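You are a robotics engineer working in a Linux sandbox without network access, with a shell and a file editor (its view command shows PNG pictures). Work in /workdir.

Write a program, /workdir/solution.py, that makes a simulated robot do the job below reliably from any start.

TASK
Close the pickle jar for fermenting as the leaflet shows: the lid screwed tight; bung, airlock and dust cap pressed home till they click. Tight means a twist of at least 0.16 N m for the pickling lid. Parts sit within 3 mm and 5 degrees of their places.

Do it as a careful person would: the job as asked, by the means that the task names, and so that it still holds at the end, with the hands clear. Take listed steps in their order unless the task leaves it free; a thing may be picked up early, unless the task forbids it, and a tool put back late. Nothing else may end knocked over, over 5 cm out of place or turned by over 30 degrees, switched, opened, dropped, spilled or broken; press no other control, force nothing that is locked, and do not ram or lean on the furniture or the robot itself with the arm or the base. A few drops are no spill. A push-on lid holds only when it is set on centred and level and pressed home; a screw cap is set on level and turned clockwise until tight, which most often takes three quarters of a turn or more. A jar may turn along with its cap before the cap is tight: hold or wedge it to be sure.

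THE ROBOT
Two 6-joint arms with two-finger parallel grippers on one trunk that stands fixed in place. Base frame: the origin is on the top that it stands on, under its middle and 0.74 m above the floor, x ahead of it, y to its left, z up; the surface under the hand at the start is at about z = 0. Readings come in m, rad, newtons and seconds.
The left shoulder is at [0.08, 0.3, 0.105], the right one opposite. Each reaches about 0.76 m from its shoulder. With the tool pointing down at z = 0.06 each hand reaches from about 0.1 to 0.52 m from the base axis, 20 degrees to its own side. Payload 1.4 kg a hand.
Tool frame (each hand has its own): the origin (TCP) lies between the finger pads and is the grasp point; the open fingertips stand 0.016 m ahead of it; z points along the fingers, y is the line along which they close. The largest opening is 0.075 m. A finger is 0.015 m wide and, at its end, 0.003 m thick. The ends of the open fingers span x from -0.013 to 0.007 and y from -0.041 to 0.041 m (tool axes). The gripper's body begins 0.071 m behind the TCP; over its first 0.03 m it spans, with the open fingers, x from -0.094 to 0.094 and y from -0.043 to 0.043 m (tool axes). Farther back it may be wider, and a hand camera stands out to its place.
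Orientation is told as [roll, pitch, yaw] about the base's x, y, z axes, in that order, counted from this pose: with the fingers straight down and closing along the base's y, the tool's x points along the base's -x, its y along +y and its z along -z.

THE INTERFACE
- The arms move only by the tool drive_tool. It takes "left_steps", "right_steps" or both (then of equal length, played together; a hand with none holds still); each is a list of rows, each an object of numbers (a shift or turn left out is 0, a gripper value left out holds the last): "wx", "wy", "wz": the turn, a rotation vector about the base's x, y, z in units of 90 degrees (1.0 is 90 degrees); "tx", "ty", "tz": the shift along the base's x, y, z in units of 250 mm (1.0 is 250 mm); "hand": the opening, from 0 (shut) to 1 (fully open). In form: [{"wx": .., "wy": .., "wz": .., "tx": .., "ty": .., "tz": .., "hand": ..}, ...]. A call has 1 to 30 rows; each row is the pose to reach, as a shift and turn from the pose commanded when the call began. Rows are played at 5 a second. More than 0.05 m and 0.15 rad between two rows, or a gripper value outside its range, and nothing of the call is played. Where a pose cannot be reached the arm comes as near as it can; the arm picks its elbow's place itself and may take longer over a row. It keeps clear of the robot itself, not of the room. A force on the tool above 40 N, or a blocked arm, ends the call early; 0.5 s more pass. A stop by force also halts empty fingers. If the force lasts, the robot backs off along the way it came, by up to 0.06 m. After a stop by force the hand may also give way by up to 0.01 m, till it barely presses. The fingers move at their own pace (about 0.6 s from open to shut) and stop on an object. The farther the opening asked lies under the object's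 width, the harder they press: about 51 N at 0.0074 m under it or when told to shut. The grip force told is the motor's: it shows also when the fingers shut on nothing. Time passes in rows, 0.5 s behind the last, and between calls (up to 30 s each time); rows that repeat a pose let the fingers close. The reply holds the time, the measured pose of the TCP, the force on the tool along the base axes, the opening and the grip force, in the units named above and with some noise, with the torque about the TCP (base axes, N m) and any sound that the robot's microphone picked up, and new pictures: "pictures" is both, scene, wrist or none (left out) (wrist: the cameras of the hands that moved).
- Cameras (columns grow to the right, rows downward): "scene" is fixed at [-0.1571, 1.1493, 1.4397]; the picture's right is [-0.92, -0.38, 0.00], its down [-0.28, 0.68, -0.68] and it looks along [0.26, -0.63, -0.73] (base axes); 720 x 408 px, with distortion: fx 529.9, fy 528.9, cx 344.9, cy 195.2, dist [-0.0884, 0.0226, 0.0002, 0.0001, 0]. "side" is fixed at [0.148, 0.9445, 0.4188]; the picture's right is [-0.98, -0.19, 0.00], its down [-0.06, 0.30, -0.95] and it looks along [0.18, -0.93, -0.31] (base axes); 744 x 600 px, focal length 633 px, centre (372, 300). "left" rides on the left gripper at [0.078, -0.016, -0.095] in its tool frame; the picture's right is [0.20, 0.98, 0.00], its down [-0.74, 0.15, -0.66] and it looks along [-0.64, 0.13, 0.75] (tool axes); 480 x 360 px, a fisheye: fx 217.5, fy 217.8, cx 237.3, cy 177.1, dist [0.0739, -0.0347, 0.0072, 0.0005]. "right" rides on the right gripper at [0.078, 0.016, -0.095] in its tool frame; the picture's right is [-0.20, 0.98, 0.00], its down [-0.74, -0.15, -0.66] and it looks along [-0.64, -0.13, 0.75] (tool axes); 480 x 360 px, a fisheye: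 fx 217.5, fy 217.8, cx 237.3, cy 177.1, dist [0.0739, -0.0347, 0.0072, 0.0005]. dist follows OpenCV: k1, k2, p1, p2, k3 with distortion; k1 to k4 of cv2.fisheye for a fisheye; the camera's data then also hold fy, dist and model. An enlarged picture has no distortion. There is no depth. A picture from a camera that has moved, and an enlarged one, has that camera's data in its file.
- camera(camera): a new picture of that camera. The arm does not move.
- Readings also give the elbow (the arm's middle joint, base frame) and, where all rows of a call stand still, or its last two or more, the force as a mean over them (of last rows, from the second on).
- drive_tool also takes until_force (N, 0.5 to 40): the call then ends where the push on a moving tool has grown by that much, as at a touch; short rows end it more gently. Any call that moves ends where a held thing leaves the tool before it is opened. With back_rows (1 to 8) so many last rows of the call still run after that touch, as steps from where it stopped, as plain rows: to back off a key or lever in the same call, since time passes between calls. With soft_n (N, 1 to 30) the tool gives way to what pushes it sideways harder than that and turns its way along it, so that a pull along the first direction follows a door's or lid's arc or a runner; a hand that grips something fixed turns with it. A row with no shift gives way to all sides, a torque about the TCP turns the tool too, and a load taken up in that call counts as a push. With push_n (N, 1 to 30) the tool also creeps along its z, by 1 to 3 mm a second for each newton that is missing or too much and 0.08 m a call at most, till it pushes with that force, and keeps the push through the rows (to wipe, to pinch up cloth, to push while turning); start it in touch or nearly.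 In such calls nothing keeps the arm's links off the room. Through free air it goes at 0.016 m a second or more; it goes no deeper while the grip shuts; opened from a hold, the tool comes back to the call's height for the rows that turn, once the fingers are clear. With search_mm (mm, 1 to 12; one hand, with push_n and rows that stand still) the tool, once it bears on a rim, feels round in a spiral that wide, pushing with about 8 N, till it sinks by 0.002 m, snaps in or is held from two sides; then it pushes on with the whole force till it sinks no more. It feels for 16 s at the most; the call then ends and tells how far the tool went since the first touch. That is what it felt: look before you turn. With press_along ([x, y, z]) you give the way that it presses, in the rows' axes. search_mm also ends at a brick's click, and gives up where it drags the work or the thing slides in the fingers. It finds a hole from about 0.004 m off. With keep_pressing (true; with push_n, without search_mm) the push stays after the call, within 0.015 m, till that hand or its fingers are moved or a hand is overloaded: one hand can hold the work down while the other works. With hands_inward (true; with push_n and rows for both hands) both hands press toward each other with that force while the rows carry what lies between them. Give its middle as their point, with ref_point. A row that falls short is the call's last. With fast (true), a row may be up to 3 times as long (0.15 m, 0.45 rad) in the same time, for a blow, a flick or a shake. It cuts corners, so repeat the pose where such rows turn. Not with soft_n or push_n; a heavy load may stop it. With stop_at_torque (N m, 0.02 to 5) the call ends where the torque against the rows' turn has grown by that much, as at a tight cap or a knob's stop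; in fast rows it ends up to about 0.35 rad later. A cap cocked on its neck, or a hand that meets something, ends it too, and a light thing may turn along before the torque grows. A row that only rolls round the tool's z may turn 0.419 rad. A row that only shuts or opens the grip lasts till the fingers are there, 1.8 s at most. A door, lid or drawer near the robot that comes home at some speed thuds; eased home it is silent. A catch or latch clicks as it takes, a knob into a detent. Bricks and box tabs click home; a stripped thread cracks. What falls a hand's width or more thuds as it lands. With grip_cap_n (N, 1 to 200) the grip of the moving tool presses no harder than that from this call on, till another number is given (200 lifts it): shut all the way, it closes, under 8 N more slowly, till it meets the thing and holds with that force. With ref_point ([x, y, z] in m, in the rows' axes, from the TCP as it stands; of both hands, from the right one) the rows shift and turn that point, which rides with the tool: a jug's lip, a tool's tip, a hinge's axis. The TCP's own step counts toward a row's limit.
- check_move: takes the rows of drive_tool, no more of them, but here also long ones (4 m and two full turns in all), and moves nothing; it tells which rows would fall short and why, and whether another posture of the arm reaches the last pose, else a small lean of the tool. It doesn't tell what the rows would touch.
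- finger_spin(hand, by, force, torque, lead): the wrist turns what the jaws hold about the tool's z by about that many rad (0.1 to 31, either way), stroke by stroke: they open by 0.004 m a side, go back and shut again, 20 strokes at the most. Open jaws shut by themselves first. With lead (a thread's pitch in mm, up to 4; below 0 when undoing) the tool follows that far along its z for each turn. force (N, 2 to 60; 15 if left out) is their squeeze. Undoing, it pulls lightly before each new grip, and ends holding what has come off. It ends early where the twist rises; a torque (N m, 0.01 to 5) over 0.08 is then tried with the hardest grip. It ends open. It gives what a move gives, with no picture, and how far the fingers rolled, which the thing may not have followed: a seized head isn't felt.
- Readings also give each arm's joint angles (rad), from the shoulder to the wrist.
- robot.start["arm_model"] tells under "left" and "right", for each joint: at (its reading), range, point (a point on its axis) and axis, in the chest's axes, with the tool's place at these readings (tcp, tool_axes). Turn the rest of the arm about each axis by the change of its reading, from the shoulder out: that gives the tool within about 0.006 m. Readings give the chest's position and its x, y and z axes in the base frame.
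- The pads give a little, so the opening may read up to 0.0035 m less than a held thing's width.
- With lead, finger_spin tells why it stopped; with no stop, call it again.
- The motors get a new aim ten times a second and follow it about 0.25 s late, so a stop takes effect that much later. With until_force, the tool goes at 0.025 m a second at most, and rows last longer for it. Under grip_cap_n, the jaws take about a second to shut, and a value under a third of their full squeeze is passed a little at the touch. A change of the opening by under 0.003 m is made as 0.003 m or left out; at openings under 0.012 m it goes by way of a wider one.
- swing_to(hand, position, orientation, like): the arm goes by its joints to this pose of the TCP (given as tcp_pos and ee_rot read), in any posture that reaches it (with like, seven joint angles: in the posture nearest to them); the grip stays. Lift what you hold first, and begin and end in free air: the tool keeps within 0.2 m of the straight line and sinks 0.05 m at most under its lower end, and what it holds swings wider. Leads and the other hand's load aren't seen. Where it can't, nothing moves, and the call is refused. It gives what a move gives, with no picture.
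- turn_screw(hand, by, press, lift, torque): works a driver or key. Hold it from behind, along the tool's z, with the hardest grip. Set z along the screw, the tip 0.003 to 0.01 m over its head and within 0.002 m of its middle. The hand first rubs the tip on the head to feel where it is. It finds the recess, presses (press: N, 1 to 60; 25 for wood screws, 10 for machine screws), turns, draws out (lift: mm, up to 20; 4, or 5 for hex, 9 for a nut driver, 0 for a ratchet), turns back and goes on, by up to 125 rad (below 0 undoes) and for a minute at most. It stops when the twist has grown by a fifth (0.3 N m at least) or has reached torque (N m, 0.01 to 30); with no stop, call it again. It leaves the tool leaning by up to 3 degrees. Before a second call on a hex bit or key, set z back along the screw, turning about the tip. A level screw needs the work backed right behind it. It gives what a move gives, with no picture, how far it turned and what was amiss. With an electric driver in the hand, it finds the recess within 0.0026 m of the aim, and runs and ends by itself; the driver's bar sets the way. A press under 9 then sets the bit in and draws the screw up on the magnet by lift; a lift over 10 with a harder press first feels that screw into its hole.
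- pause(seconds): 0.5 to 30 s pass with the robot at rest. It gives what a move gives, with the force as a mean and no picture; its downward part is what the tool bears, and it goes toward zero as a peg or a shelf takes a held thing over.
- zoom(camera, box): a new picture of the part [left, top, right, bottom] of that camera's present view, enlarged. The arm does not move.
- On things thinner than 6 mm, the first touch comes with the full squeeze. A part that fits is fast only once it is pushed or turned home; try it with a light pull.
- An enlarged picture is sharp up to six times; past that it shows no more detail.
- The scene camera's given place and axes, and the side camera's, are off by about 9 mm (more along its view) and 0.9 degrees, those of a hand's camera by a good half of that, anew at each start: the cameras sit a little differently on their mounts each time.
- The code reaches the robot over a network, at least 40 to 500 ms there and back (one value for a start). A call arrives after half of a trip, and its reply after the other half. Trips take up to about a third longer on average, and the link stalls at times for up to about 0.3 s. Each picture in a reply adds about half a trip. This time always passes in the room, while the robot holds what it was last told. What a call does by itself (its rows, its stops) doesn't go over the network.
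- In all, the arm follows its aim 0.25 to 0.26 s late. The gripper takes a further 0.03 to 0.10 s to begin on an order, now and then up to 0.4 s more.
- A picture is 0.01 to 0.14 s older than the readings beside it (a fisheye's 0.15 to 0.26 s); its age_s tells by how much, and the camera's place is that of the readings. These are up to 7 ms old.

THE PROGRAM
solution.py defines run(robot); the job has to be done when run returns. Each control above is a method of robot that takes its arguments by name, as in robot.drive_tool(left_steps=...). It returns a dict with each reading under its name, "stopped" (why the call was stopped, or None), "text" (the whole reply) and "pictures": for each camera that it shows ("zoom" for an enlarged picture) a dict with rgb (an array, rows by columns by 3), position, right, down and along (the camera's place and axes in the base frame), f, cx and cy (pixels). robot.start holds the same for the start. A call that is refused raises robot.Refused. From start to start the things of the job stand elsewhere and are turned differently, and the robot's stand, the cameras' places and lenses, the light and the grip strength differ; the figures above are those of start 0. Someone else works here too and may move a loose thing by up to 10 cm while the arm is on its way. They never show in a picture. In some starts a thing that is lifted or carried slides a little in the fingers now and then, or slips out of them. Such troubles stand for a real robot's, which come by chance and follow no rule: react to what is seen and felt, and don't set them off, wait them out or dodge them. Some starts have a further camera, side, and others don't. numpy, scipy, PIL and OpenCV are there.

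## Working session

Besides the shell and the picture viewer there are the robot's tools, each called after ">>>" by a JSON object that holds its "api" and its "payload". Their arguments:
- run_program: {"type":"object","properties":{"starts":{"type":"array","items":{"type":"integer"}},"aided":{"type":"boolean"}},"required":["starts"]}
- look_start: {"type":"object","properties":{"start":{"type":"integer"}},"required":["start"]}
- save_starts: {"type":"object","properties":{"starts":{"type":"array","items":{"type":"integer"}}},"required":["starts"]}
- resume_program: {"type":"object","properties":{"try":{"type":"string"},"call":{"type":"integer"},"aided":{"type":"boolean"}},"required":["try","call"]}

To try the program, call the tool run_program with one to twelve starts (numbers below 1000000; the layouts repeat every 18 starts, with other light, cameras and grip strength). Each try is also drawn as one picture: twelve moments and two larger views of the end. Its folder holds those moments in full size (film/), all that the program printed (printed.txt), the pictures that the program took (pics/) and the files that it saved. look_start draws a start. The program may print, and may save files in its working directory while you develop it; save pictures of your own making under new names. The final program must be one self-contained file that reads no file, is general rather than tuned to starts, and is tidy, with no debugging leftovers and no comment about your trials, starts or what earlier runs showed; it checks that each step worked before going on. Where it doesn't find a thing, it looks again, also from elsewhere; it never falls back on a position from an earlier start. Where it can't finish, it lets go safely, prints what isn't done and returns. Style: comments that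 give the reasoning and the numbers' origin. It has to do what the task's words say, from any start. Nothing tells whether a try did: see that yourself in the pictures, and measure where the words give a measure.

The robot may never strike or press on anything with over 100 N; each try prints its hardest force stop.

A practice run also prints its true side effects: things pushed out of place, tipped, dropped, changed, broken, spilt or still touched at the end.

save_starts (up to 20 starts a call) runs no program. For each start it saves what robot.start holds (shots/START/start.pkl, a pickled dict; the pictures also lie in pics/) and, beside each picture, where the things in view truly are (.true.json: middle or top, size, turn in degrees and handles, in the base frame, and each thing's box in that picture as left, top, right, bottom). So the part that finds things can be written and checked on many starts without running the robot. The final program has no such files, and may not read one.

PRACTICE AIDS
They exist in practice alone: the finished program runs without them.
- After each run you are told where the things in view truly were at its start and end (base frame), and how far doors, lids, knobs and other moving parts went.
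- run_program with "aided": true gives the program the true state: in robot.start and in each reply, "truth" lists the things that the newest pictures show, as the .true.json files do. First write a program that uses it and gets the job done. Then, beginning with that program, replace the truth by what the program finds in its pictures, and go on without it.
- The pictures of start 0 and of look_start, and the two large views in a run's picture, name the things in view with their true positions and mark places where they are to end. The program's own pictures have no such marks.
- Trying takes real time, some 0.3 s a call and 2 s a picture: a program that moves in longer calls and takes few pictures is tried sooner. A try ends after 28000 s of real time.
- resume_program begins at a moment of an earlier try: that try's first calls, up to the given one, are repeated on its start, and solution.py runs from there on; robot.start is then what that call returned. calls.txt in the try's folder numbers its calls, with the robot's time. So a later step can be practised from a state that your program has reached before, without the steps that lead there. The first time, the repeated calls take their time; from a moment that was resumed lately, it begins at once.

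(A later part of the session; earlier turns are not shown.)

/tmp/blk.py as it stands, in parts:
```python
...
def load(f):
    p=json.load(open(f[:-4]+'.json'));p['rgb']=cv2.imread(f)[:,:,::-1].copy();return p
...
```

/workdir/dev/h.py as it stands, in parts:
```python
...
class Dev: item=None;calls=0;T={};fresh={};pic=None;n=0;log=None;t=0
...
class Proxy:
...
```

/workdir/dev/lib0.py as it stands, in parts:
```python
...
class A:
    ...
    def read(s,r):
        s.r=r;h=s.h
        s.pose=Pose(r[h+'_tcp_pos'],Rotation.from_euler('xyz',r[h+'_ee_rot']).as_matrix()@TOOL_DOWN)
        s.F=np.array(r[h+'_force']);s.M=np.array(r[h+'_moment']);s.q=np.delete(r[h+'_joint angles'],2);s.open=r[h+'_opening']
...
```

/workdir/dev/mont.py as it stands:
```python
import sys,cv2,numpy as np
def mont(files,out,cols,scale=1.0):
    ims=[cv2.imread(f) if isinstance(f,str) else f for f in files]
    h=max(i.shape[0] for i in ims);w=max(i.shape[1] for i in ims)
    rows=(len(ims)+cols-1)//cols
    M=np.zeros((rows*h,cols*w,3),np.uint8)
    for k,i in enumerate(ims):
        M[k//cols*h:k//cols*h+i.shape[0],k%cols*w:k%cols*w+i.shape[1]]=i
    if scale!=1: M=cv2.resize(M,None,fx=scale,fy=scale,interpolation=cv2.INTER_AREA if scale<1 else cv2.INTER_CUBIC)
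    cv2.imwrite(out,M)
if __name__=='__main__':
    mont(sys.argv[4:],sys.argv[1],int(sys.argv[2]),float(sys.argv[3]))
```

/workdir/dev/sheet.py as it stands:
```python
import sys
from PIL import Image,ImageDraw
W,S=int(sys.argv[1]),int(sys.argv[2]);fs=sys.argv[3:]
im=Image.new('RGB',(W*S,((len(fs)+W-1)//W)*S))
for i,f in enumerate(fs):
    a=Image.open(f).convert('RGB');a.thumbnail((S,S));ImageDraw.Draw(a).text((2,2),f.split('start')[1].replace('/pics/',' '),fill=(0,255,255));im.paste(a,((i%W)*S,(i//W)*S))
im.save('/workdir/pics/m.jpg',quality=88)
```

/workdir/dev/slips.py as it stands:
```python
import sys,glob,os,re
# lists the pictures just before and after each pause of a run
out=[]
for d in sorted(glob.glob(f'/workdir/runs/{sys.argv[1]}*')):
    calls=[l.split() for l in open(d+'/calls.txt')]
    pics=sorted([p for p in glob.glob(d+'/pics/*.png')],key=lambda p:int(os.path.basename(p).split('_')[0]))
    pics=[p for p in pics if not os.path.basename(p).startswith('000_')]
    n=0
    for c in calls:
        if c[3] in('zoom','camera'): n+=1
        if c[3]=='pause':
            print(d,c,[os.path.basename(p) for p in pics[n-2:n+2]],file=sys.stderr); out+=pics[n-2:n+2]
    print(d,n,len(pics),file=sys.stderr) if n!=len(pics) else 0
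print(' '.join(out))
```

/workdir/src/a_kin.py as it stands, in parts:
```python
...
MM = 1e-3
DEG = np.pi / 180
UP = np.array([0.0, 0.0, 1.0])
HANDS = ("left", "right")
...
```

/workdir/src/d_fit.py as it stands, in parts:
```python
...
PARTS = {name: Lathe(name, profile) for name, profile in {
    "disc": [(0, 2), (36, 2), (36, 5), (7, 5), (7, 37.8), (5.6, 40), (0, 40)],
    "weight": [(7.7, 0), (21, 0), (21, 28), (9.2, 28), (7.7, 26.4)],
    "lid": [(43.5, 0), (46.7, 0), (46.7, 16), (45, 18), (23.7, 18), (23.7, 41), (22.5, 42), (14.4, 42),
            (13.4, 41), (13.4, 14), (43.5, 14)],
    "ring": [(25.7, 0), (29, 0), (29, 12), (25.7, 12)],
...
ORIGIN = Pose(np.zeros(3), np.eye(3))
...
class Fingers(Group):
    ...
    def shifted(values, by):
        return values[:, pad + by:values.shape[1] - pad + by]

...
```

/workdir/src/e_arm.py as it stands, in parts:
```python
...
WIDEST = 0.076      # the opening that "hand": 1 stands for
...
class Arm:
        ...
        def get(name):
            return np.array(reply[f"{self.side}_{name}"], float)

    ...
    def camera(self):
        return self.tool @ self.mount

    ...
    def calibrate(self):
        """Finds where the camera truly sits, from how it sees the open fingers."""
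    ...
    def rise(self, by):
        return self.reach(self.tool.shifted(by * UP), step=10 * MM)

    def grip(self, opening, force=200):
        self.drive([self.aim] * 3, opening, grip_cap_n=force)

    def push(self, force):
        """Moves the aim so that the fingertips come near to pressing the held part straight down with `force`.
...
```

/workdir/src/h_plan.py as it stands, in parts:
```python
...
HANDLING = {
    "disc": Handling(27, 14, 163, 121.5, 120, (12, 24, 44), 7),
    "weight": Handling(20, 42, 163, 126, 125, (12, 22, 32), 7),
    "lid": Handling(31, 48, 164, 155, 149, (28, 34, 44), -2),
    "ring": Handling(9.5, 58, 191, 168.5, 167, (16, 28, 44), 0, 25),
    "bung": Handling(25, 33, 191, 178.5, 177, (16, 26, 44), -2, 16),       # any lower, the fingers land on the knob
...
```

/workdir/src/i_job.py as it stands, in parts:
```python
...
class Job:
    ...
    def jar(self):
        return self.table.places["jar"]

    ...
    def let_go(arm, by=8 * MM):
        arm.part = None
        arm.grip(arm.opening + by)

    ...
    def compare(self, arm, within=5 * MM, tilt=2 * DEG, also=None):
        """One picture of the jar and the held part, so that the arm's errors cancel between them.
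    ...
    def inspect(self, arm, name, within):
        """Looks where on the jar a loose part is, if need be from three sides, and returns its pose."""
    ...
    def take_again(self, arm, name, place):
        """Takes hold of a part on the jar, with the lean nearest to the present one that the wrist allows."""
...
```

>>> {"api": "run_program", "payload": {"starts": [228,229,230,231,232,233,234,235,236,237,238,239]}}

```text
start 228: the program ran to its end; ended at 577 s after 328 calls; force stops 0; side effects: none; picture: runs/042_start228/film.png
truly, at the start (base frame, m): pressing disc middle [0.193, 0.093, 0.02], turned 70.0 degrees; stoneware weight middle [0.347, -0.081, 0.014], turned 40.0 degrees; day ring middle [0.448, 0.218, 0.006], turned -155.0 degrees; airlock bell middle [0.289, -0.575, 0.017], turned -106.0 degrees; pickling lid middle [0.38, 0.055, 0.021], turned 134.0 degrees; rubber bung middle [0.199, -0.118, 0.013], turned -23.0 degrees; airlock middle [0.251, -0.227, 0.038], turned 175.0 degrees; dust cap middle [0.202, -0.355, 0.007], turned 32.0 degrees; pickle jar middle [0.4, -0.22, 0.086], turned -90.0 degrees; airlock block middle [0.44, -0.44, 0.014], turned -90.0 degrees; pickling leaflet middle [0.704, 0.029, 0.133], turned -86.0 degrees
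truly, at the end (base frame, m): pressing disc middle [0.399, -0.221, 0.14], turned 8.0 degrees; stoneware weight middle [0.399, -0.221, 0.139], turned 13.0 degrees; day ring middle [0.399, -0.22, 0.173], turned 124.0 degrees; airlock bell middle [0.401, -0.221, 0.23], turned -42.0 degrees; pickling lid middle [0.4, -0.22, 0.17], turned 9.0 degrees; rubber bung middle [0.4, -0.22, 0.19], turned -61.0 degrees; airlock middle [0.4, -0.22, 0.221], turned -122.0 degrees; dust cap middle [0.4, -0.22, 0.256], turned -21.0 degrees; airlock block middle [0.44, -0.44, 0.014], turned -90.0 degrees; pickle jar middle [0.4, -0.22, 0.086], turned -92.0 degrees; pressing plunger middle [0.4, 0.79, 0.05], turned -90.0 degrees
The jar is closed: the lid is tight, and the bung, the airlock and the cap are home.

start 229: the program ran to its end; ended at 500 s after 307 calls; force stops 0; side effects: none; picture: runs/042_start229/film.png
truly, at the start (base frame, m): pressing disc middle [0.232, 0.134, 0.02], turned 67.0 degrees; stoneware weight middle [0.517, -0.087, 0.014], turned 44.0 degrees; day ring middle [0.264, 0.295, 0.006], turned 120.0 degrees; airlock bell middle [0.155, -0.131, 0.017], turned -89.0 degrees; pickling lid middle [0.416, 0.195, 0.021], turned -40.0 degrees; rubber bung middle [0.322, -0.223, 0.013], turned 114.0 degrees; airlock middle [0.556, -0.266, 0.038], turned 59.0 degrees; dust cap middle [0.356, -0.346, 0.007], turned 103.0 degrees; airlock block middle [0.44, -0.29, 0.014], turned -90.0 degrees; pickle jar middle [0.4, -0.07, 0.086], turned -90.0 degrees; pickling leaflet middle [0.682, 0.185, 0.133], turned -91.0 degrees; canning jar middle [0.75, -0.49, 0.059], turned -76.0 degrees; canning jar middle [0.72, -0.6, 0.059], turned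 -101.0 degrees
truly, at the end (base frame, m): pressing disc middle [0.398, -0.07, 0.14], turned 32.0 degrees; stoneware weight middle [0.399, -0.07, 0.139], turned 32.0 degrees; day ring middle [0.401, -0.069, 0.173], turned 162.0 degrees; airlock bell middle [0.401, -0.071, 0.23], turned -47.0 degrees; pickling lid middle [0.4, -0.07, 0.17], turned -161.0 degrees; rubber bung middle [0.4, -0.07, 0.19], turned 134.0 degrees; airlock middle [0.4, -0.07, 0.221], turned 88.0 degrees; dust cap middle [0.4, -0.07, 0.256], turned 137.0 degrees; airlock block middle [0.44, -0.29, 0.014], turned -90.0 degrees; pickle jar middle [0.4, -0.07, 0.086], turned -91.0 degrees
The jar is closed: the lid is tight, and the bung, the airlock and the cap are home.

start 230: the program ran to its end; ended at 592 s after 328 calls; force stops 0; side effects: none; picture: runs/042_start230/film.png
truly, at the start (base frame, m): pressing disc middle [0.082, 0.082, 0.02], turned -173.0 degrees; stoneware weight middle [0.303, -0.256, 0.014], turned -28.0 degrees; day ring middle [0.368, 0.105, 0.006], turned 139.0 degrees; airlock bell middle [0.293, -0.172, 0.017], turned -159.0 degrees; pickling lid middle [0.502, 0.154, 0.021], turned 179.0 degrees; rubber bung middle [0.286, -0.013, 0.013], turned 88.0 degrees; airlock middle [0.248, -0.083, 0.038], turned 57.0 degrees; dust cap middle [0.431, -0.49, 0.007], turned -75.0 degrees; airlock block middle [0.44, -0.34, 0.014], turned -90.0 degrees; pickle jar middle [0.4, -0.12, 0.086], turned -90.0 degrees; pickling leaflet middle [0.692, 0.18, 0.133], turned -89.0 degrees; canning jar middle [0.75, -0.54, 0.059], turned -76.0 degrees
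truly, at the end (base frame, m): pressing disc middle [0.399, -0.12, 0.14], turned 89.0 degrees; stoneware weight middle [0.399, -0.12, 0.139], turned -12.0 degrees; day ring middle [0.4, -0.12, 0.173], turned 124.0 degrees; pickling lid middle [0.4, -0.12, 0.17], turned -6.0 degrees; rubber bung middle [0.4, -0.12, 0.19], turned 74.0 degrees; airlock middle [0.4, -0.12, 0.221], turned 37.0 degrees; dust cap middle [0.4, -0.12, 0.256], turned -20.0 degrees; airlock block middle [0.44, -0.34, 0.014], turned -90.0 degrees; pickle jar middle [0.4, -0.12, 0.086], turned -92.0 degrees
The jar is closed: the lid is tight, and the bung, the airlock and the cap are home.

start 231: the program ran to its end; ended at 523 s after 297 calls; force stops 0; side effects: none; picture: runs/042_start231/film.png
truly, at the start (base frame, m): pressing disc middle [0.4, 0.159, 0.02], turned -66.0 degrees; stoneware weight middle [0.114, 0.173, 0.014], turned -120.0 degrees; day ring middle [0.228, -0.043, 0.006], turned 137.0 degrees; airlock bell middle [0.298, -0.233, 0.017], turned -7.0 degrees; pickling lid middle [0.573, -0.128, 0.021], turned -143.0 degrees; rubber bung middle [0.359, -0.437, 0.013], turned 30.0 degrees; airlock middle [0.203, -0.191, 0.038], turned -121.0 degrees; dust cap middle [0.535, -0.401, 0.007], turned -8.0 degrees; airlock block middle [0.44, -0.34, 0.014], turned -90.0 degrees; pickle jar middle [0.4, -0.12, 0.086], turned -90.0 degrees; pickling leaflet middle [0.604, 0.269, 0.133], turned -83.0 degrees; canning jar middle [0.75, -0.54, 0.059], turned -76.0 degrees
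truly, at the end (base frame, m): pressing disc middle [0.4, -0.121, 0.14], turned -94.0 degrees; stoneware weight middle [0.401, -0.121, 0.139], turned 152.0 degrees; day ring middle [0.4, -0.12, 0.173], turned 108.0 degrees; airlock bell middle [0.401, -0.121, 0.23], turned -42.0 degrees; pickling lid middle [0.4, -0.12, 0.17], turned 104.0 degrees; rubber bung middle [0.4, -0.12, 0.19], turned 83.0 degrees; airlock middle [0.4, -0.12, 0.221], turned -97.0 degrees; dust cap middle [0.4, -0.12, 0.256], turned 82.0 degrees; airlock block middle [0.44, -0.34, 0.014], turned -90.0 degrees; pickle jar middle [0.4, -0.12, 0.086], turned -92.0 degrees; pickling leaflet middle [0.604, 0.269, 0.133], turned -83.0 degrees
The jar is closed: the lid is tight, and the bung, the airlock and the cap are home.

start 232: the program ran to its end; ended at 738 s after 354 calls; force stops 0; side effects: none; picture: runs/042_start232/film.png
truly, at the start (base frame, m): pressing disc middle [0.148, 0.087, 0.02], turned 180.0 degrees; stoneware weight middle [0.229, -0.002, 0.014], turned -8.0 degrees; day ring middle [0.241, 0.286, 0.006], turned 72.0 degrees; airlock bell middle [0.429, -0.416, 0.017], turned 92.0 degrees; pickling lid middle [0.388, 0.317, 0.021], turned -90.0 degrees; rubber bung middle [0.255, -0.134, 0.013], turned 62.0 degrees; airlock middle [0.348, -0.292, 0.038], turned -151.0 degrees; dust cap middle [0.539, -0.487, 0.007], turned 0.0 degrees; airlock block middle [0.44, -0.34, 0.014], turned -90.0 degrees; pickle jar middle [0.4, -0.12, 0.086], turned -90.0 degrees; pickling leaflet middle [0.679, 0.113, 0.133], turned -88.0 degrees; canning jar middle [0.75, -0.54, 0.059], turned -76.0 degrees
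truly, at the end (base frame, m): pressing disc middle [0.4, -0.121, 0.14], turned 127.0 degrees; stoneware weight middle [0.4, -0.121, 0.139], turned -45.0 degrees; day ring middle [0.4, -0.12, 0.173], turned 27.0 degrees; airlock bell middle [0.401, -0.118, 0.23], turned 46.0 degrees; pickling lid middle [0.4, -0.12, 0.17], turned 77.0 degrees; rubber bung middle [0.4, -0.12, 0.19], turned -52.0 degrees; airlock middle [0.4, -0.12, 0.221], turned -122.0 degrees; dust cap middle [0.4, -0.12, 0.256], turned 44.0 degrees; airlock block middle [0.44, -0.34, 0.014], turned -90.0 degrees; pickle jar middle [0.4, -0.12, 0.086], turned -92.0 degrees
The jar is closed: the lid is tight, and the bung, the airlock and the cap are home.

start 233: the program ran to its end; ended at 616 s after 328 calls; force stops 0; side effects: none; picture: runs/042_start233/film.png
truly, at the start (base frame, m): pressing disc middle [0.422, 0.214, 0.02], turned -81.0 degrees; stoneware weight middle [0.291, -0.158, 0.014], turned -77.0 degrees; day ring middle [0.278, 0.111, 0.006], turned 155.0 degrees; airlock bell middle [0.24, -0.427, 0.017], turned -163.0 degrees; pickling lid middle [0.396, 0.075, 0.021], turned -172.0 degrees; rubber bung middle [0.27, -0.327, 0.013], turned 134.0 degrees; airlock middle [0.243, -0.225, 0.038], turned 9.0 degrees; dust cap middle [0.182, -0.327, 0.007], turned 54.0 degrees; airlock block middle [0.44, -0.34, 0.014], turned -90.0 degrees; pickle jar middle [0.4, -0.12, 0.086], turned -90.0 degrees; pickling leaflet middle [0.672, 0.078, 0.133], turned -101.0 degrees; canning jar middle [0.75, -0.54, 0.059], turned -76.0 degrees
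truly, at the end (base frame, m): pressing disc middle [0.4, -0.121, 0.14], turned -120.0 degrees; stoneware weight middle [0.399, -0.121, 0.139], turned -73.0 degrees; day ring middle [0.399, -0.121, 0.173], turned 121.0 degrees; airlock bell middle [0.401, -0.121, 0.23], turned -26.0 degrees; pickling lid middle [0.4, -0.12, 0.17], turned 76.0 degrees; rubber bung middle [0.4, -0.12, 0.19], turned -100.0 degrees; airlock middle [0.4, -0.12, 0.221], turned 29.0 degrees; dust cap middle [0.4, -0.12, 0.256], turned -167.0 degrees; airlock block middle [0.44, -0.34, 0.014], turned -90.0 degrees; pickle jar middle [0.4, -0.12, 0.086], turned -92.0 degrees
The jar is closed: the lid is tight, and the bung, the airlock and the cap are home.

start 234: the program ran to its end; ended at 620 s after 350 calls; force stops 0; side effects: none; picture: runs/042_start234/film.png
truly, at the start (base frame, m): pressing disc middle [0.39, 0.095, 0.02], turned -143.0 degrees; stoneware weight middle [0.457, 0.36, 0.014], turned -89.0 degrees; day ring middle [0.261, 0.198, 0.006], turned 167.0 degrees; airlock bell middle [0.259, -0.182, 0.017], turned -38.0 degrees; pickling lid middle [0.168, 0.085, 0.021], turned -165.0 degrees; rubber bung middle [0.533, -0.233, 0.013], turned -75.0 degrees; airlock middle [0.225, -0.331, 0.038], turned 50.0 degrees; dust cap middle [0.323, -0.414, 0.007], turned 67.0 degrees; airlock block middle [0.39, -0.29, 0.014], turned -90.0 degrees; pickle jar middle [0.35, -0.07, 0.086], turned -90.0 degrees; pickling leaflet middle [0.66, 0.245, 0.133], turned -92.0 degrees; canning jar middle [0.7, -0.49, 0.059], turned -76.0 degrees; canning jar middle [0.67, -0.6, 0.059], turned -101.0 degrees
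truly, at the end (base frame, m): pressing disc middle [0.35, -0.069, 0.14], turned -147.0 degrees; stoneware weight middle [0.35, -0.07, 0.139], turned -158.0 degrees; day ring middle [0.349, -0.071, 0.173], turned 137.0 degrees; airlock bell middle [0.35, -0.07, 0.23], turned -112.0 degrees; pickling lid middle [0.35, -0.07, 0.17], turned 67.0 degrees; rubber bung middle [0.35, -0.07, 0.19], turned -41.0 degrees; airlock middle [0.35, -0.07, 0.221], turned 27.0 degrees; dust cap middle [0.35, -0.07, 0.256], turned 129.0 degrees; airlock block middle [0.39, -0.29, 0.014], turned -90.0 degrees; pickle jar middle [0.35, -0.07, 0.086], turned -92.0 degrees; pickling leaflet middle [0.66, 0.245, 0.133], turned -92.0 degrees
The jar is closed: the lid is tight, and the bung, the airlock and the cap are home.

start 235: the program ran to its end; ended at 691 s after 392 calls; force stops 0; side effects: none; picture: runs/042_start235/film.png
truly, at the start (base frame, m): pressing disc middle [0.287, 0.231, 0.02], turned -99.0 degrees; stoneware weight middle [0.451, -0.343, 0.014], turned 55.0 degrees; day ring middle [0.217, -0.016, 0.006], turned -100.0 degrees; airlock bell middle [0.139, -0.428, 0.017], turned -114.0 degrees; pickling lid middle [0.409, -0.014, 0.021], turned -177.0 degrees; rubber bung middle [0.545, -0.218, 0.013], turned 61.0 degrees; airlock middle [0.281, -0.252, 0.038], turned 58.0 degrees; dust cap middle [0.131, -0.371, 0.007], turned 177.0 degrees; airlock block middle [0.44, -0.44, 0.014], turned -90.0 degrees; pickling leaflet middle [0.63, 0.053, 0.133], turned -98.0 degrees; pickle jar middle [0.4, -0.22, 0.086], turned -90.0 degrees
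truly, at the end (base frame, m): pressing disc middle [0.399, -0.22, 0.14], turned -154.0 degrees; stoneware weight middle [0.399, -0.22, 0.139], turned 173.0 degrees; day ring middle [0.399, -0.221, 0.173], turned -150.0 degrees; airlock bell middle [0.4, -0.22, 0.23], turned -91.0 degrees; pickling lid middle [0.4, -0.22, 0.17], turned 65.0 degrees; rubber bung middle [0.4, -0.22, 0.19], turned 10.0 degrees; airlock middle [0.4, -0.22, 0.221], turned 128.0 degrees; dust cap middle [0.4, -0.22, 0.256], turned 166.0 degrees; airlock block middle [0.44, -0.44, 0.014], turned -90.0 degrees; pickle jar middle [0.4, -0.22, 0.086], turned -92.0 degrees; pressing plunger middle [0.4, 0.79, 0.05], turned -90.0 degrees
The jar is closed: the lid is tight, and the bung, the airlock and the cap are home.

start 236: the program ran to its end; ended at 537 s after 302 calls; force stops 0; side effects: none; picture: runs/042_start236/film.png
truly, at the start (base frame, m): pressing disc middle [0.347, 0.067, 0.02], turned 88.0 degrees; stoneware weight middle [0.318, -0.039, 0.014], turned -166.0 degrees; day ring middle [0.265, 0.163, 0.006], turned -137.0 degrees; airlock bell middle [0.35, -0.663, 0.017], turned 143.0 degrees; pickling lid middle [0.114, -0.096, 0.021], turned 72.0 degrees; rubber bung middle [0.341, -0.272, 0.013], turned -94.0 degrees; airlock middle [0.225, -0.449, 0.038], turned 27.0 degrees; dust cap middle [0.204, -0.235, 0.007], turned 125.0 degrees; airlock block middle [0.39, -0.39, 0.014], turned -90.0 degrees; pickle jar middle [0.35, -0.17, 0.086], turned -90.0 degrees; pickling leaflet middle [0.585, 0.053, 0.133], turned -92.0 degrees; canning jar middle [0.7, -0.59, 0.059], turned -76.0 degrees
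truly, at the end (base frame, m): pressing disc middle [0.35, -0.169, 0.14], turned 58.0 degrees; stoneware weight middle [0.35, -0.17, 0.139], turned 150.0 degrees; day ring middle [0.35, -0.17, 0.173], turned 179.0 degrees; airlock bell middle [0.35, -0.171, 0.23], turned -141.0 degrees; pickling lid middle [0.35, -0.17, 0.17], turned -160.0 degrees; rubber bung middle [0.35, -0.17, 0.19], turned -155.0 degrees; airlock middle [0.35, -0.17, 0.221], turned 24.0 degrees; dust cap middle [0.35, -0.17, 0.256], turned -149.0 degrees; airlock block middle [0.39, -0.39, 0.014], turned -90.0 degrees; pickle jar middle [0.35, -0.17, 0.086], turned -92.0 degrees; pressing plunger middle [0.35, 0.84, 0.05], turned -90.0 degrees
The jar is closed: the lid is tight, and the bung, the airlock and the cap are home.

start 237: the program ran to its end; ended at 563 s after 328 calls; force stops 0; side effects: none; picture: runs/042_start237/film.png
truly, at the start (base frame, m): pressing disc middle [0.167, 0.026, 0.02], turned -16.0 degrees; stoneware weight middle [0.079, 0.089, 0.014], turned -27.0 degrees; day ring middle [0.278, 0.249, 0.006], turned -61.0 degrees; airlock bell middle [0.318, -0.405, 0.017], turned 68.0 degrees; pickling lid middle [0.359, 0.104, 0.021], turned 53.0 degrees; rubber bung middle [0.168, -0.183, 0.013], turned 82.0 degrees; airlock middle [0.514, -0.186, 0.038], turned 134.0 degrees; dust cap middle [0.288, -0.276, 0.007], turned 44.0 degrees; airlock block middle [0.39, -0.29, 0.014], turned -90.0 degrees; pickle jar middle [0.35, -0.07, 0.086], turned -90.0 degrees; pickling leaflet middle [0.587, 0.109, 0.133], turned -80.0 degrees; canning jar middle [0.7, -0.49, 0.059], turned -76.0 degrees; canning jar middle [0.67, -0.6, 0.059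], turned -101.0 degrees
truly, at the end (base frame, m): pressing disc middle [0.348, -0.069, 0.14], turned -43.0 degrees; stoneware weight middle [0.349, -0.069, 0.139], turned 45.0 degrees; day ring middle [0.35, -0.071, 0.173], turned -92.0 degrees; airlock bell middle [0.349, -0.069, 0.23], turned 80.0 degrees; pickling lid middle [0.35, -0.07, 0.17], turned -59.0 degrees; rubber bung middle [0.35, -0.07, 0.19], turned 95.0 degrees; airlock middle [0.35, -0.07, 0.221], turned 157.0 degrees; dust cap middle [0.35, -0.07, 0.256], turned 145.0 degrees; airlock block middle [0.39, -0.29, 0.014], turned -90.0 degrees; pickle jar middle [0.35, -0.07, 0.086], turned -92.0 degrees; canning jar middle [0.67, -0.6, 0.059], turned -101.0 degrees
The jar is closed: the lid is tight, and the bung, the airlock and the cap are home.

start 238: the program ran to its end; ended at 613 s after 345 calls; force stops 0; side effects: none; picture: runs/042_start238/film.png
truly, at the start (base frame, m): pressing disc middle [0.407, 0.252, 0.02], turned -14.0 degrees; stoneware weight middle [0.157, 0.041, 0.014], turned 141.0 degrees; day ring middle [0.337, 0.373, 0.006], turned -106.0 degrees; airlock bell middle [0.454, -0.14, 0.017], turned 133.0 degrees; pickling lid middle [0.49, 0.127, 0.021], turned 107.0 degrees; rubber bung middle [0.288, 0.083, 0.013], turned 41.0 degrees; airlock middle [0.323, -0.452, 0.038], turned -153.0 degrees; dust cap middle [0.338, -0.383, 0.007], turned -2.0 degrees; airlock block middle [0.44, -0.24, 0.014], turned -90.0 degrees; pickle jar middle [0.4, -0.02, 0.086], turned -90.0 degrees; pickling leaflet middle [0.694, 0.271, 0.133], turned -91.0 degrees; canning jar middle [0.75, -0.44, 0.059], turned -76.0 degrees; canning jar middle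 [0.72, -0.55, 0.059], turned -101.0 degrees
truly, at the end (base frame, m): pressing disc middle [0.399, -0.022, 0.14], turned -52.0 degrees; stoneware weight middle [0.399, -0.021, 0.139], turned 105.0 degrees; day ring middle [0.399, -0.02, 0.173], turned -166.0 degrees; pickling lid middle [0.4, -0.02, 0.17], turned -6.0 degrees; rubber bung middle [0.399, -0.021, 0.19], turned 22.0 degrees; airlock middle [0.399, -0.021, 0.222], turned -81.0 degrees; dust cap middle [0.399, -0.021, 0.256], turned 55.0 degrees; airlock block middle [0.44, -0.24, 0.014], turned -90.0 degrees
The jar is closed: the lid is tight, and the bung, the airlock and the cap are home.

start 239: the program ran to its end; ended at 454 s after 225 calls; force stops 0; side effects: none; picture: runs/042_start239/film.png
truly, at the start (base frame, m): pressing disc middle [0.221, 0.081, 0.02], turned -86.0 degrees; stoneware weight middle [0.311, 0.211, 0.014], turned -37.0 degrees; day ring middle [0.542, -0.036, 0.006], turned 164.0 degrees; airlock bell middle [0.319, -0.175, 0.017], turned 91.0 degrees; pickling lid middle [0.327, 0.375, 0.021], turned -76.0 degrees; rubber bung middle [0.494, -0.36, 0.013], turned -32.0 degrees; airlock middle [0.272, -0.336, 0.038], turned 146.0 degrees; dust cap middle [0.348, -0.417, 0.007], turned -170.0 degrees; airlock block middle [0.39, -0.24, 0.014], turned -90.0 degrees; pickling leaflet middle [0.628, 0.302, 0.133], turned -89.0 degrees; pickle jar middle [0.35, -0.02, 0.086], turned -90.0 degrees; canning jar middle [0.7, -0.44, 0.059], turned -76.0 degrees; canning jar middle [0.67, -0.55, 0.059], turned -101.0 degrees
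truly, at the end (base frame, m): pressing disc middle [0.349, -0.02, 0.14], turned -82.0 degrees; stoneware weight middle [0.349, -0.02, 0.139], turned -69.0 degrees; day ring middle [0.349, -0.02, 0.173], turned 158.0 degrees; airlock bell middle [0.319, -0.175, 0.017], turned 91.0 degrees; pickling lid middle [0.35, -0.02, 0.17], turned 130.0 degrees; rubber bung middle [0.763, 0.035, 0.014], turned -150.0 degrees; airlock middle [0.272, -0.336, 0.038], turned 146.0 degrees; dust cap middle [0.348, -0.417, 0.007], turned -170.0 degrees; airlock block middle [0.39, -0.24, 0.014], turned -90.0 degrees; pickling leaflet middle [0.628, 0.302, 0.133], turned -89.0 degrees; canning jar middle [0.67, -0.55, 0.059], turned -101.0 degrees
Stopped, as no hand can get at the bung. Not fitted: bung, airlock, bell, cap.
```

```bash
cd /workdir; python dev/slips.py 042 >/dev/null
```

```text
/workdir/runs/042_start234 ['57', '86.4', 's', 'pause'] ['061_zoom.png', '066_zoom.png', '071_left.png', '072_zoom.png']
/workdir/runs/042_start239 ['208', '387.1', 's', 'pause'] ['238_zoom.png', '241_zoom.png', '244_right.png', '245_zoom.png']
```

```bash
cd /workdir && f="$(ls runs/042_start239/pics/*.png | awk -F/ '{n=$4+0; if(n>=228)print}') $(ls runs/042_start238/pics/*.png | awk -F/ '{n=$4+0; if(n>=250&&n<=345)print}')"; python dev/sheet.py 8 190 $f; sed -n 195,225p runs/042_start239/calls.txt | awk '{printf "%s:%s:%s ",$1,$2,substr($4,1,1)}'; echo; sed -n 200,345p runs/042_start238/calls.txt | awk '{printf "%s%s ",$1,substr($4,1,1)}'
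```

```text
195:350.2:d 196:352.0:d 197:352.1:z 198:357.1:d 199:358.6:d 200:359.6:d 201:361.4:d 202:361.5:z 203:369.4:d 204:369.6:z 205:377.9:d 206:378.0:z 207:383.5:d 208:387.1:p 209:387.2:c 210:387.4:z 211:396.8:z 212:410.4:d 213:410.5:c 214:414.0:d 215:414.1:c 216:420.2:d 217:420.3:c 218:425.0:d 219:425.1:c 220:430.8:d 221:430.9:c 222:431.1:z 223:439.8:z 224:450.6:d 225:453.6:d 
200d 201z 202d 203z 204d 205z 206d 207z 208d 209z 210d 211z 212d 213z 214d 215z 216d 217d 218d 219d 220d 221d 222d 223d 224d 225d 226d 227d 228d 229d 230d 231d 232d 233z 234d 235c 236z 237d 238z 239d 240z 241d 242d 243d 244z 245d 246z 247d 248z 249d 250z 251d 252z 253d 254z 255d 256z 257d 258z 259d 260d 261d 262d 263d 264d 265d 266d 267d 268d 269d 270d 271d 272d 273d 274d 275z 276d 277c 278z 279d 280z 281d 282z 283d 284d 285d 286z 287d 288z 289d 290z 291d 292z 293d 294z 295d 296z 297d 298z 299d 300z 301d 302d 303z 304d 305c 306z 307d 308z 309d 310z 311d 312d 313d 314z 315d 316z 317d 318z 319d 320z 321d 322z 323d 324z 325d 326z 327d 328z 329d 330d 331d 332d 333d 334d 335d 336d 337d 338d 339d 340d 341d 342d 343d 344z 345d 
```

View /workdir/pics/m.jpg

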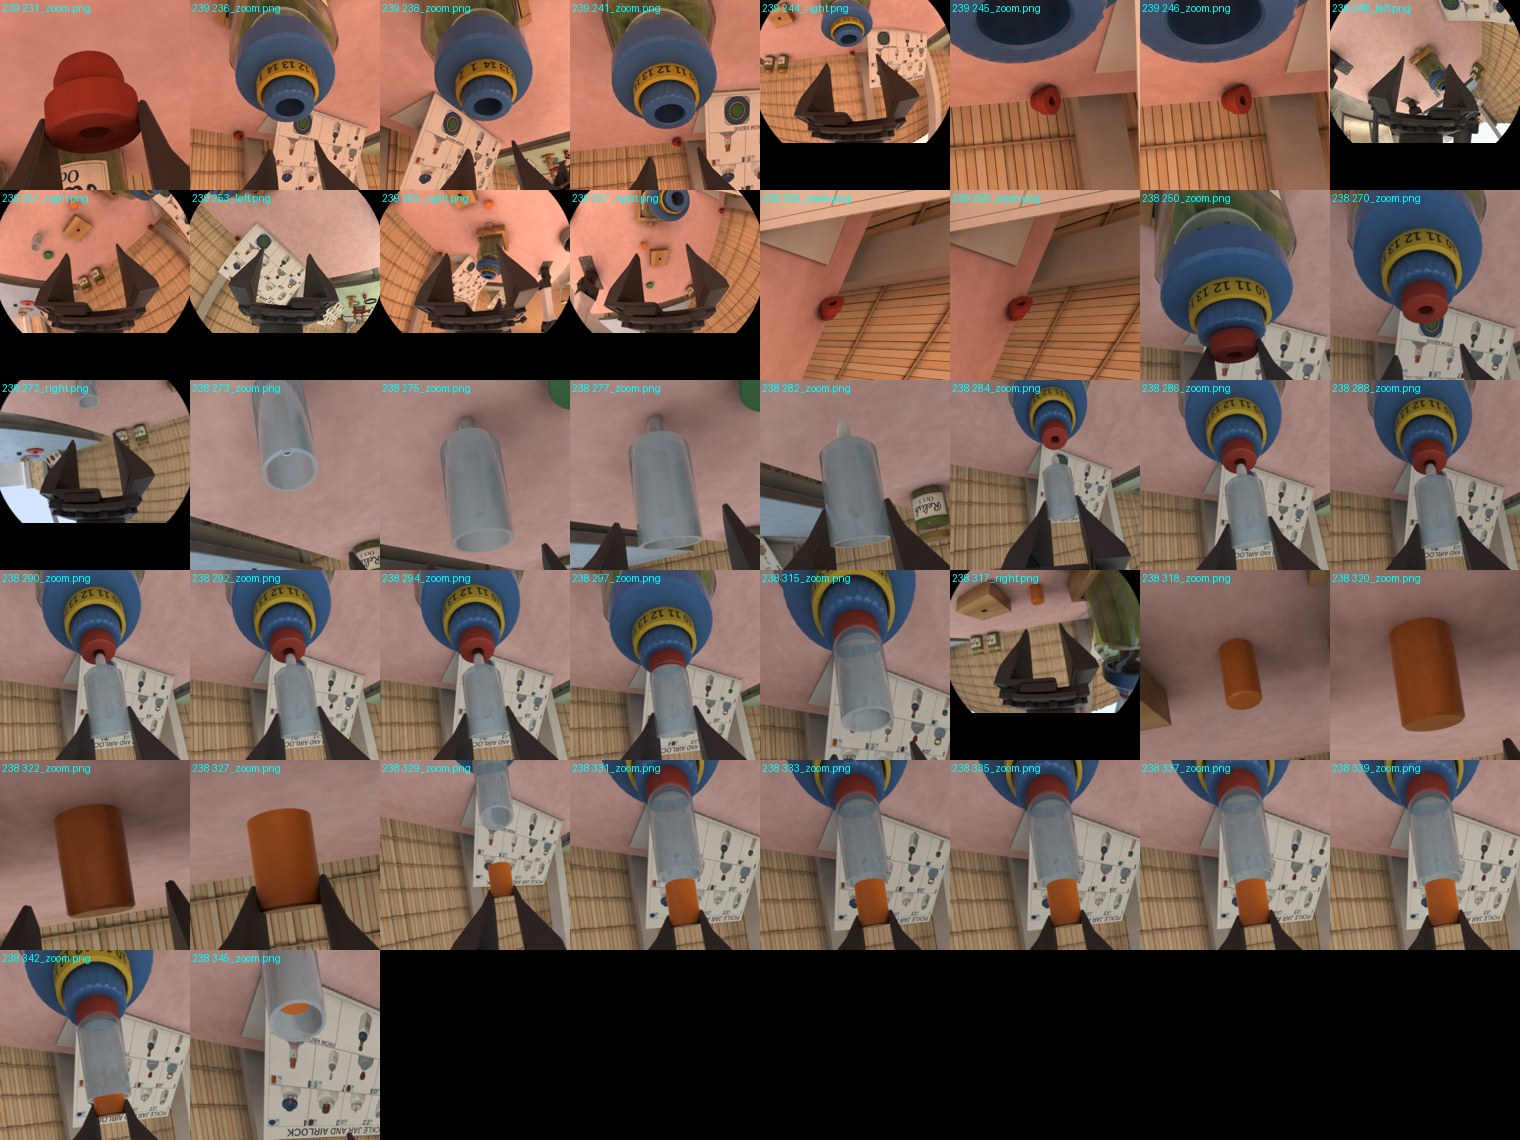

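```bash
cd /workdir && cat > solution.py <<'EOF'
def run(robot):
    s=robot.start
    print('heard',s.get('heard'),s.get('stopped'),[ (t['name'],t['centre'],t['tilt'],t['foot_top_z']) for t in (robot.camera(camera='right').get('truth') or []) if t['centre'][2]>0.15 or 'pickle jar' in t['name']])
EOF
```

```text
(no output)
```

>>> {"api": "resume_program", "payload": {"try": "042_start238", "call": 262, "aided": true}}

```text
start 238: the program ran to its end; ended at 461 s after 1 calls; force stops 0; side effects: pj lock is still touched; picture: runs/043_start238/film.png
truly, at the start (base frame, m): pressing disc middle [0.407, 0.252, 0.02], turned -14.0 degrees; stoneware weight middle [0.157, 0.041, 0.014], turned 141.0 degrees; day ring middle [0.337, 0.373, 0.006], turned -106.0 degrees; airlock bell middle [0.454, -0.14, 0.017], turned 133.0 degrees; pickling lid middle [0.49, 0.127, 0.021], turned 107.0 degrees; rubber bung middle [0.288, 0.083, 0.013], turned 41.0 degrees; airlock middle [0.323, -0.452, 0.038], turned -153.0 degrees; dust cap middle [0.338, -0.383, 0.007], turned -2.0 degrees; airlock block middle [0.44, -0.24, 0.014], turned -90.0 degrees; pickle jar middle [0.4, -0.02, 0.086], turned -90.0 degrees; pickling leaflet middle [0.694, 0.271, 0.133], turned -91.0 degrees; canning jar middle [0.75, -0.44, 0.059], turned -76.0 degrees; canning jar middle [0.72, -0.55, 0.059], turned -101.0 degrees
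truly, at the end (base frame, m): pressing disc middle [0.399, -0.022, 0.14], turned -52.0 degrees; stoneware weight middle [0.399, -0.021, 0.139], turned 105.0 degrees; day ring middle [0.399, -0.02, 0.173], turned -167.0 degrees; airlock bell middle [0.454, -0.14, 0.017], turned 133.0 degrees; pickling lid middle [0.4, -0.02, 0.17], turned -6.0 degrees; rubber bung middle [0.4, -0.02, 0.19], turned 22.0 degrees; airlock middle [0.4, -0.02, 0.221], turned -81.0 degrees; dust cap middle [0.338, -0.383, 0.007], turned -2.0 degrees; pickle jar middle [0.4, -0.02, 0.086], turned -92.0 degrees; airlock block middle [0.44, -0.24, 0.014], turned -90.0 degrees; pickling leaflet middle [0.694, 0.271, 0.133], turned -91.0 degrees
heard snap None [('day ring', [0.399, -0.02, 0.173], 0, [0.167, 0.179]), ('pickling lid', [0.4, -0.02, 0.17], 0, [0.149, 0.191]), ('rubber bung', [0.4, -0.02, 0.19], 0, [0.177, 0.203]), ('airlock', [0.4, -0.02, 0.221], 0, [0.183, 0.26]), ('pickle jar', [0.4, -0.02, 0.086], 0, [0.008, 0.163])]
```

```bash
cd /workdir && cat > solution.py <<'EOF'
exec(open('/workdir/dev/h.py').read())
def run(robot):
    st=dict(pickle.load(open('/workdir/shots/112/start.pkl','rb')));st.update({k:v for k,v in robot.start.items() if k!='pictures'})
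    st['pictures']={s:robot.camera(camera=s)['pictures'][s] for s in HANDS}
    robot=Proxy(robot);robot.start=st;job=Job(robot);arm=job.arms[1]
    def state(tag):
        robot.camera(camera='right');print(tag,[(n,t['centre'],t['tilt']) for n,t in Dev.fresh.items() if n in('jar','lid','bung','airlock','cap','bell')],'F',arm.force,'due',job.ear.due)
    state('end')
    arm.grip(WIDEST);print(arm.calibrate())
    job.table.places['jar']=ORIGIN.shifted([0.4,-0.02,0])
    for n in PARTS: job.table.fitted[n]=ORIGIN.shifted(HANDLING[n].seat*UP)
    del job.table.fitted['cap']
    for _ in range(2): job.compare(arm,25*MM,5*DEG,also=(PARTS['cap'],job.jar.shifted(HANDLING['cap'].seat*UP)))
    job.take_again(arm,'cap',job.inspect(arm,'cap',8*MM));print('held',arm.part and arm.part.name)
    for f in (-1,-2,-3,-3,-4,-4): arm.push(f)
    state('pulled')
    arm.push(0);job.let_go(arm,14*MM);arm.rise(.04)
EOF
```

```text
(no output)
```

>>> {"api": "resume_program", "payload": {"try": "042_start238", "call": 343, "aided": true}}

```text
start 238: the program ran to its end; ended at 643 s after 22 calls; force stops 0; side effects: none; picture: runs/044_start238/film.png
truly, at the start (base frame, m): pressing disc middle [0.407, 0.252, 0.02], turned -14.0 degrees; stoneware weight middle [0.157, 0.041, 0.014], turned 141.0 degrees; day ring middle [0.337, 0.373, 0.006], turned -106.0 degrees; airlock bell middle [0.454, -0.14, 0.017], turned 133.0 degrees; pickling lid middle [0.49, 0.127, 0.021], turned 107.0 degrees; rubber bung middle [0.288, 0.083, 0.013], turned 41.0 degrees; airlock middle [0.323, -0.452, 0.038], turned -153.0 degrees; dust cap middle [0.338, -0.383, 0.007], turned -2.0 degrees; airlock block middle [0.44, -0.24, 0.014], turned -90.0 degrees;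 pickle jar middle [0.4, -0.02, 0.086], turned -90.0 degrees; pickling leaflet middle [0.694, 0.271, 0.133], turned -91.0 degrees; canning jar middle [0.75, -0.44, 0.059], turned -76.0 degrees; canning jar middle [0.72, -0.55, 0.059], turned -101.0 degrees
truly, at the end (base frame, m): pressing disc middle [0.399, -0.022, 0.14], turned -52.0 degrees; stoneware weight middle [0.399, -0.021, 0.139], turned 105.0 degrees; day ring middle [0.399, -0.02, 0.173], turned -167.0 degrees; pickling lid middle [0.4, -0.02, 0.17], turned -6.0 degrees; rubber bung middle [0.4, -0.02, 0.19], turned 22.0 degrees; airlock middle [0.4, -0.02, 0.221], turned -81.0 degrees; dust cap middle [0.4, -0.02, 0.256], turned 57.0 degrees; pickle jar middle [0.4, -0.02, 0.086], turned -92.0 degrees; airlock block middle [0.44, -0.24, 0.014], turned -90.0 degrees
end [('bell', [0.399, -0.021, 0.23], 0), ('lid', [0.4, -0.02, 0.17], 0), ('bung', [0.4, -0.02, 0.19], 0), ('airlock', [0.4, -0.02, 0.221], 0), ('cap', [0.4, -0.02, 0.256], 0), ('jar', [0.4, -0.02, 0.086], 0)] F [-1.  -0.2 -2.3] due 0
True
held cap
pulled [('bell', [0.399, -0.021, 0.23], 0), ('lid', [0.4, -0.02, 0.17], 0), ('bung', [0.4, -0.02, 0.19], 0), ('airlock', [0.4, -0.02, 0.221], 0), ('cap', [0.4, -0.02, 0.256], 0), ('jar', [0.4, -0.02, 0.086], 0)] F [ 1.5  1.3 -0.9] due 0
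```

```bash
cd /workdir && cp dev/built_042.py solution.py
```

```text
(no output)
```

```bash
cd /workdir && for r in runs/0[2-4]*; do [ -f $r/log.txt ] || continue; if grep -q "heard': '[^']*pop" $r/log.txt; then echo "== $r"; grep -E "heard': '[^']*(pop|snap)|INSPECT (bung|airlock|cap)" $r/log.txt | sed 's/ t=.*cap_n.: \([0-9]*\).*F \[/ cap\1 F [/; s/ o [0-9].*heard/ /; s/  */ /g; s/ sup.*due/ due/' | cut -c1-110; fi; done | tail -90; ls runs/0[34]*/log.txt | wc -l
```

```text
== runs/021_start8
[294] cap200 F [-0.8,0.1,9.2] M [0.06,-0.17,0.09] ': 'snap'}
[300] cap F [-0.2,0.6,2.5] M [0.07,-0.04,0.] ': 'pop'}
== runs/022_start8
[295] cap200 F [-1.4,0.1,12.8] M [0.05,-0.2,0.01] ': 'snap'}
[300] cap F [-1.,-0.3,2.8] M [0.09,-0.1,-0.01] ': 'pop'}
== runs/038_start157
[205] cap36 F [-1.2,-0.2,19.5] M [0.01,-0.19,-0.05] ': 'snap'}
[218] INSPECT bung due 0 <bung [ 0 0 190] tilt 0 yaw 132.0>
[241] cap28 F [0.5,0.2,16.9] M [0.,-0.06,0.06] ': 'snap'}
[254] INSPECT airlock due 0 <airlock [ 0 0 221] tilt 0 yaw 89.0>
[301] cap23 F [-1.2,0.3,14.1] M [-0.01,-0.12,-0.03] ': 'snap, pop'}
[302] cap28 F [0.,0.3,18.7] M [0.03,-0.08,-0.04] ': 'snap'}
[315] INSPECT cap due 0 <cap [ 0 0 256] tilt 0 yaw 138.0>
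36
```

```bash
cd /workdir && cmp solution.py dev/built_042.py && echo same && wc -l solution.py && ls && ls -d */ runs/* 2>/dev/null | tail -30
```

```text
same
1923 solution.py
dev
pics
runs
shots
solution.py
src
start0
runs/039_start224
runs/039_start225
runs/039_start226
runs/039_start227
runs/040_start222
runs/041_start102
runs/041_start104
runs/041_start105
runs/041_start106
runs/041_start107
runs/041_start108
runs/041_start110
runs/041_start114
runs/042_start228
runs/042_start229
runs/042_start230
runs/042_start231
runs/042_start232
runs/042_start233
runs/042_start234
runs/042_start235
runs/042_start236
runs/042_start237
runs/042_start238
runs/042_start239
runs/043_start238
runs/044_start238
shots/
src/
start0/
```

```bash
cd /workdir && cat dev/slips.py | head -40; grep -nE "open\(|pickle\.|truth|imwrite|\.save\(|np\.load|start [0-9]|trial" solution.py | head
```

```text
import sys,glob,os,re
# lists the pictures just before and after each pause of a run
out=[]
for d in sorted(glob.glob(f'/workdir/runs/{sys.argv[1]}*')):
    calls=[l.split() for l in open(d+'/calls.txt')]
    pics=sorted([p for p in glob.glob(d+'/pics/*.png')],key=lambda p:int(os.path.basename(p).split('_')[0]))
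    pics=[p for p in pics if not os.path.basename(p).startswith('000_')]
    n=0
    for c in calls:
        if c[3] in('zoom','camera'): n+=1
        if c[3]=='pause':
            print(d,c,[os.path.basename(p) for p in pics[n-2:n+2]],file=sys.stderr); out+=pics[n-2:n+2]
    print(d,n,len(pics),file=sys.stderr) if n!=len(pics) else 0
print(' '.join(out))
```

```bash
cd /workdir && ls runs/042_start230 runs/042_start230/film; ls runs/042_start230/pics | tail -8; cat runs/042_start230/printed.txt | tail -20; echo; cat runs/042_start234/printed.txt | tail; python dev/slips.py 042; cat runs/042_start239/printed.txt | tail -5
```

```text
runs/042_start230:
calls.txt
film
film.png
pics
printed.txt
solution.py

runs/042_start230/film:
00_0s.png
01_30s.png
02_55s.png
03_81s.png
04_109s.png
05_140s.png
06_204s.png
07_254s.png
08_319s.png
09_397s.png
10_500s.png
11_592s.png
348_zoom.json
348_zoom.png
350_zoom.json
350_zoom.png
353_zoom.json
353_zoom.png
370_zoom.json
370_zoom.png
The jar is closed: the lid is tight, and the bung, the airlock and the cap are home.

The jar is closed: the lid is tight, and the bung, the airlock and the cap are home.
/workdir/runs/042_start234/pics/061_zoom.png /workdir/runs/042_start234/pics/066_zoom.png /workdir/runs/042_start234/pics/071_left.png /workdir/runs/042_start234/pics/072_zoom.png /workdir/runs/042_start239/pics/238_zoom.png /workdir/runs/042_start239/pics/241_zoom.png /workdir/runs/042_start239/pics/244_right.png /workdir/runs/042_start239/pics/245_zoom.png
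Stopped, as no hand can get at the bung. Not fitted: bung, airlock, bell, cap./workdir/runs/042_start234 ['57', '86.4', 's', 'pause'] ['061_zoom.png', '066_zoom.png', '071_left.png', '072_zoom.png']
/workdir/runs/042_start239 ['208', '387.1', 's', 'pause'] ['238_zoom.png', '241_zoom.png', '244_right.png', '245_zoom.png']
```

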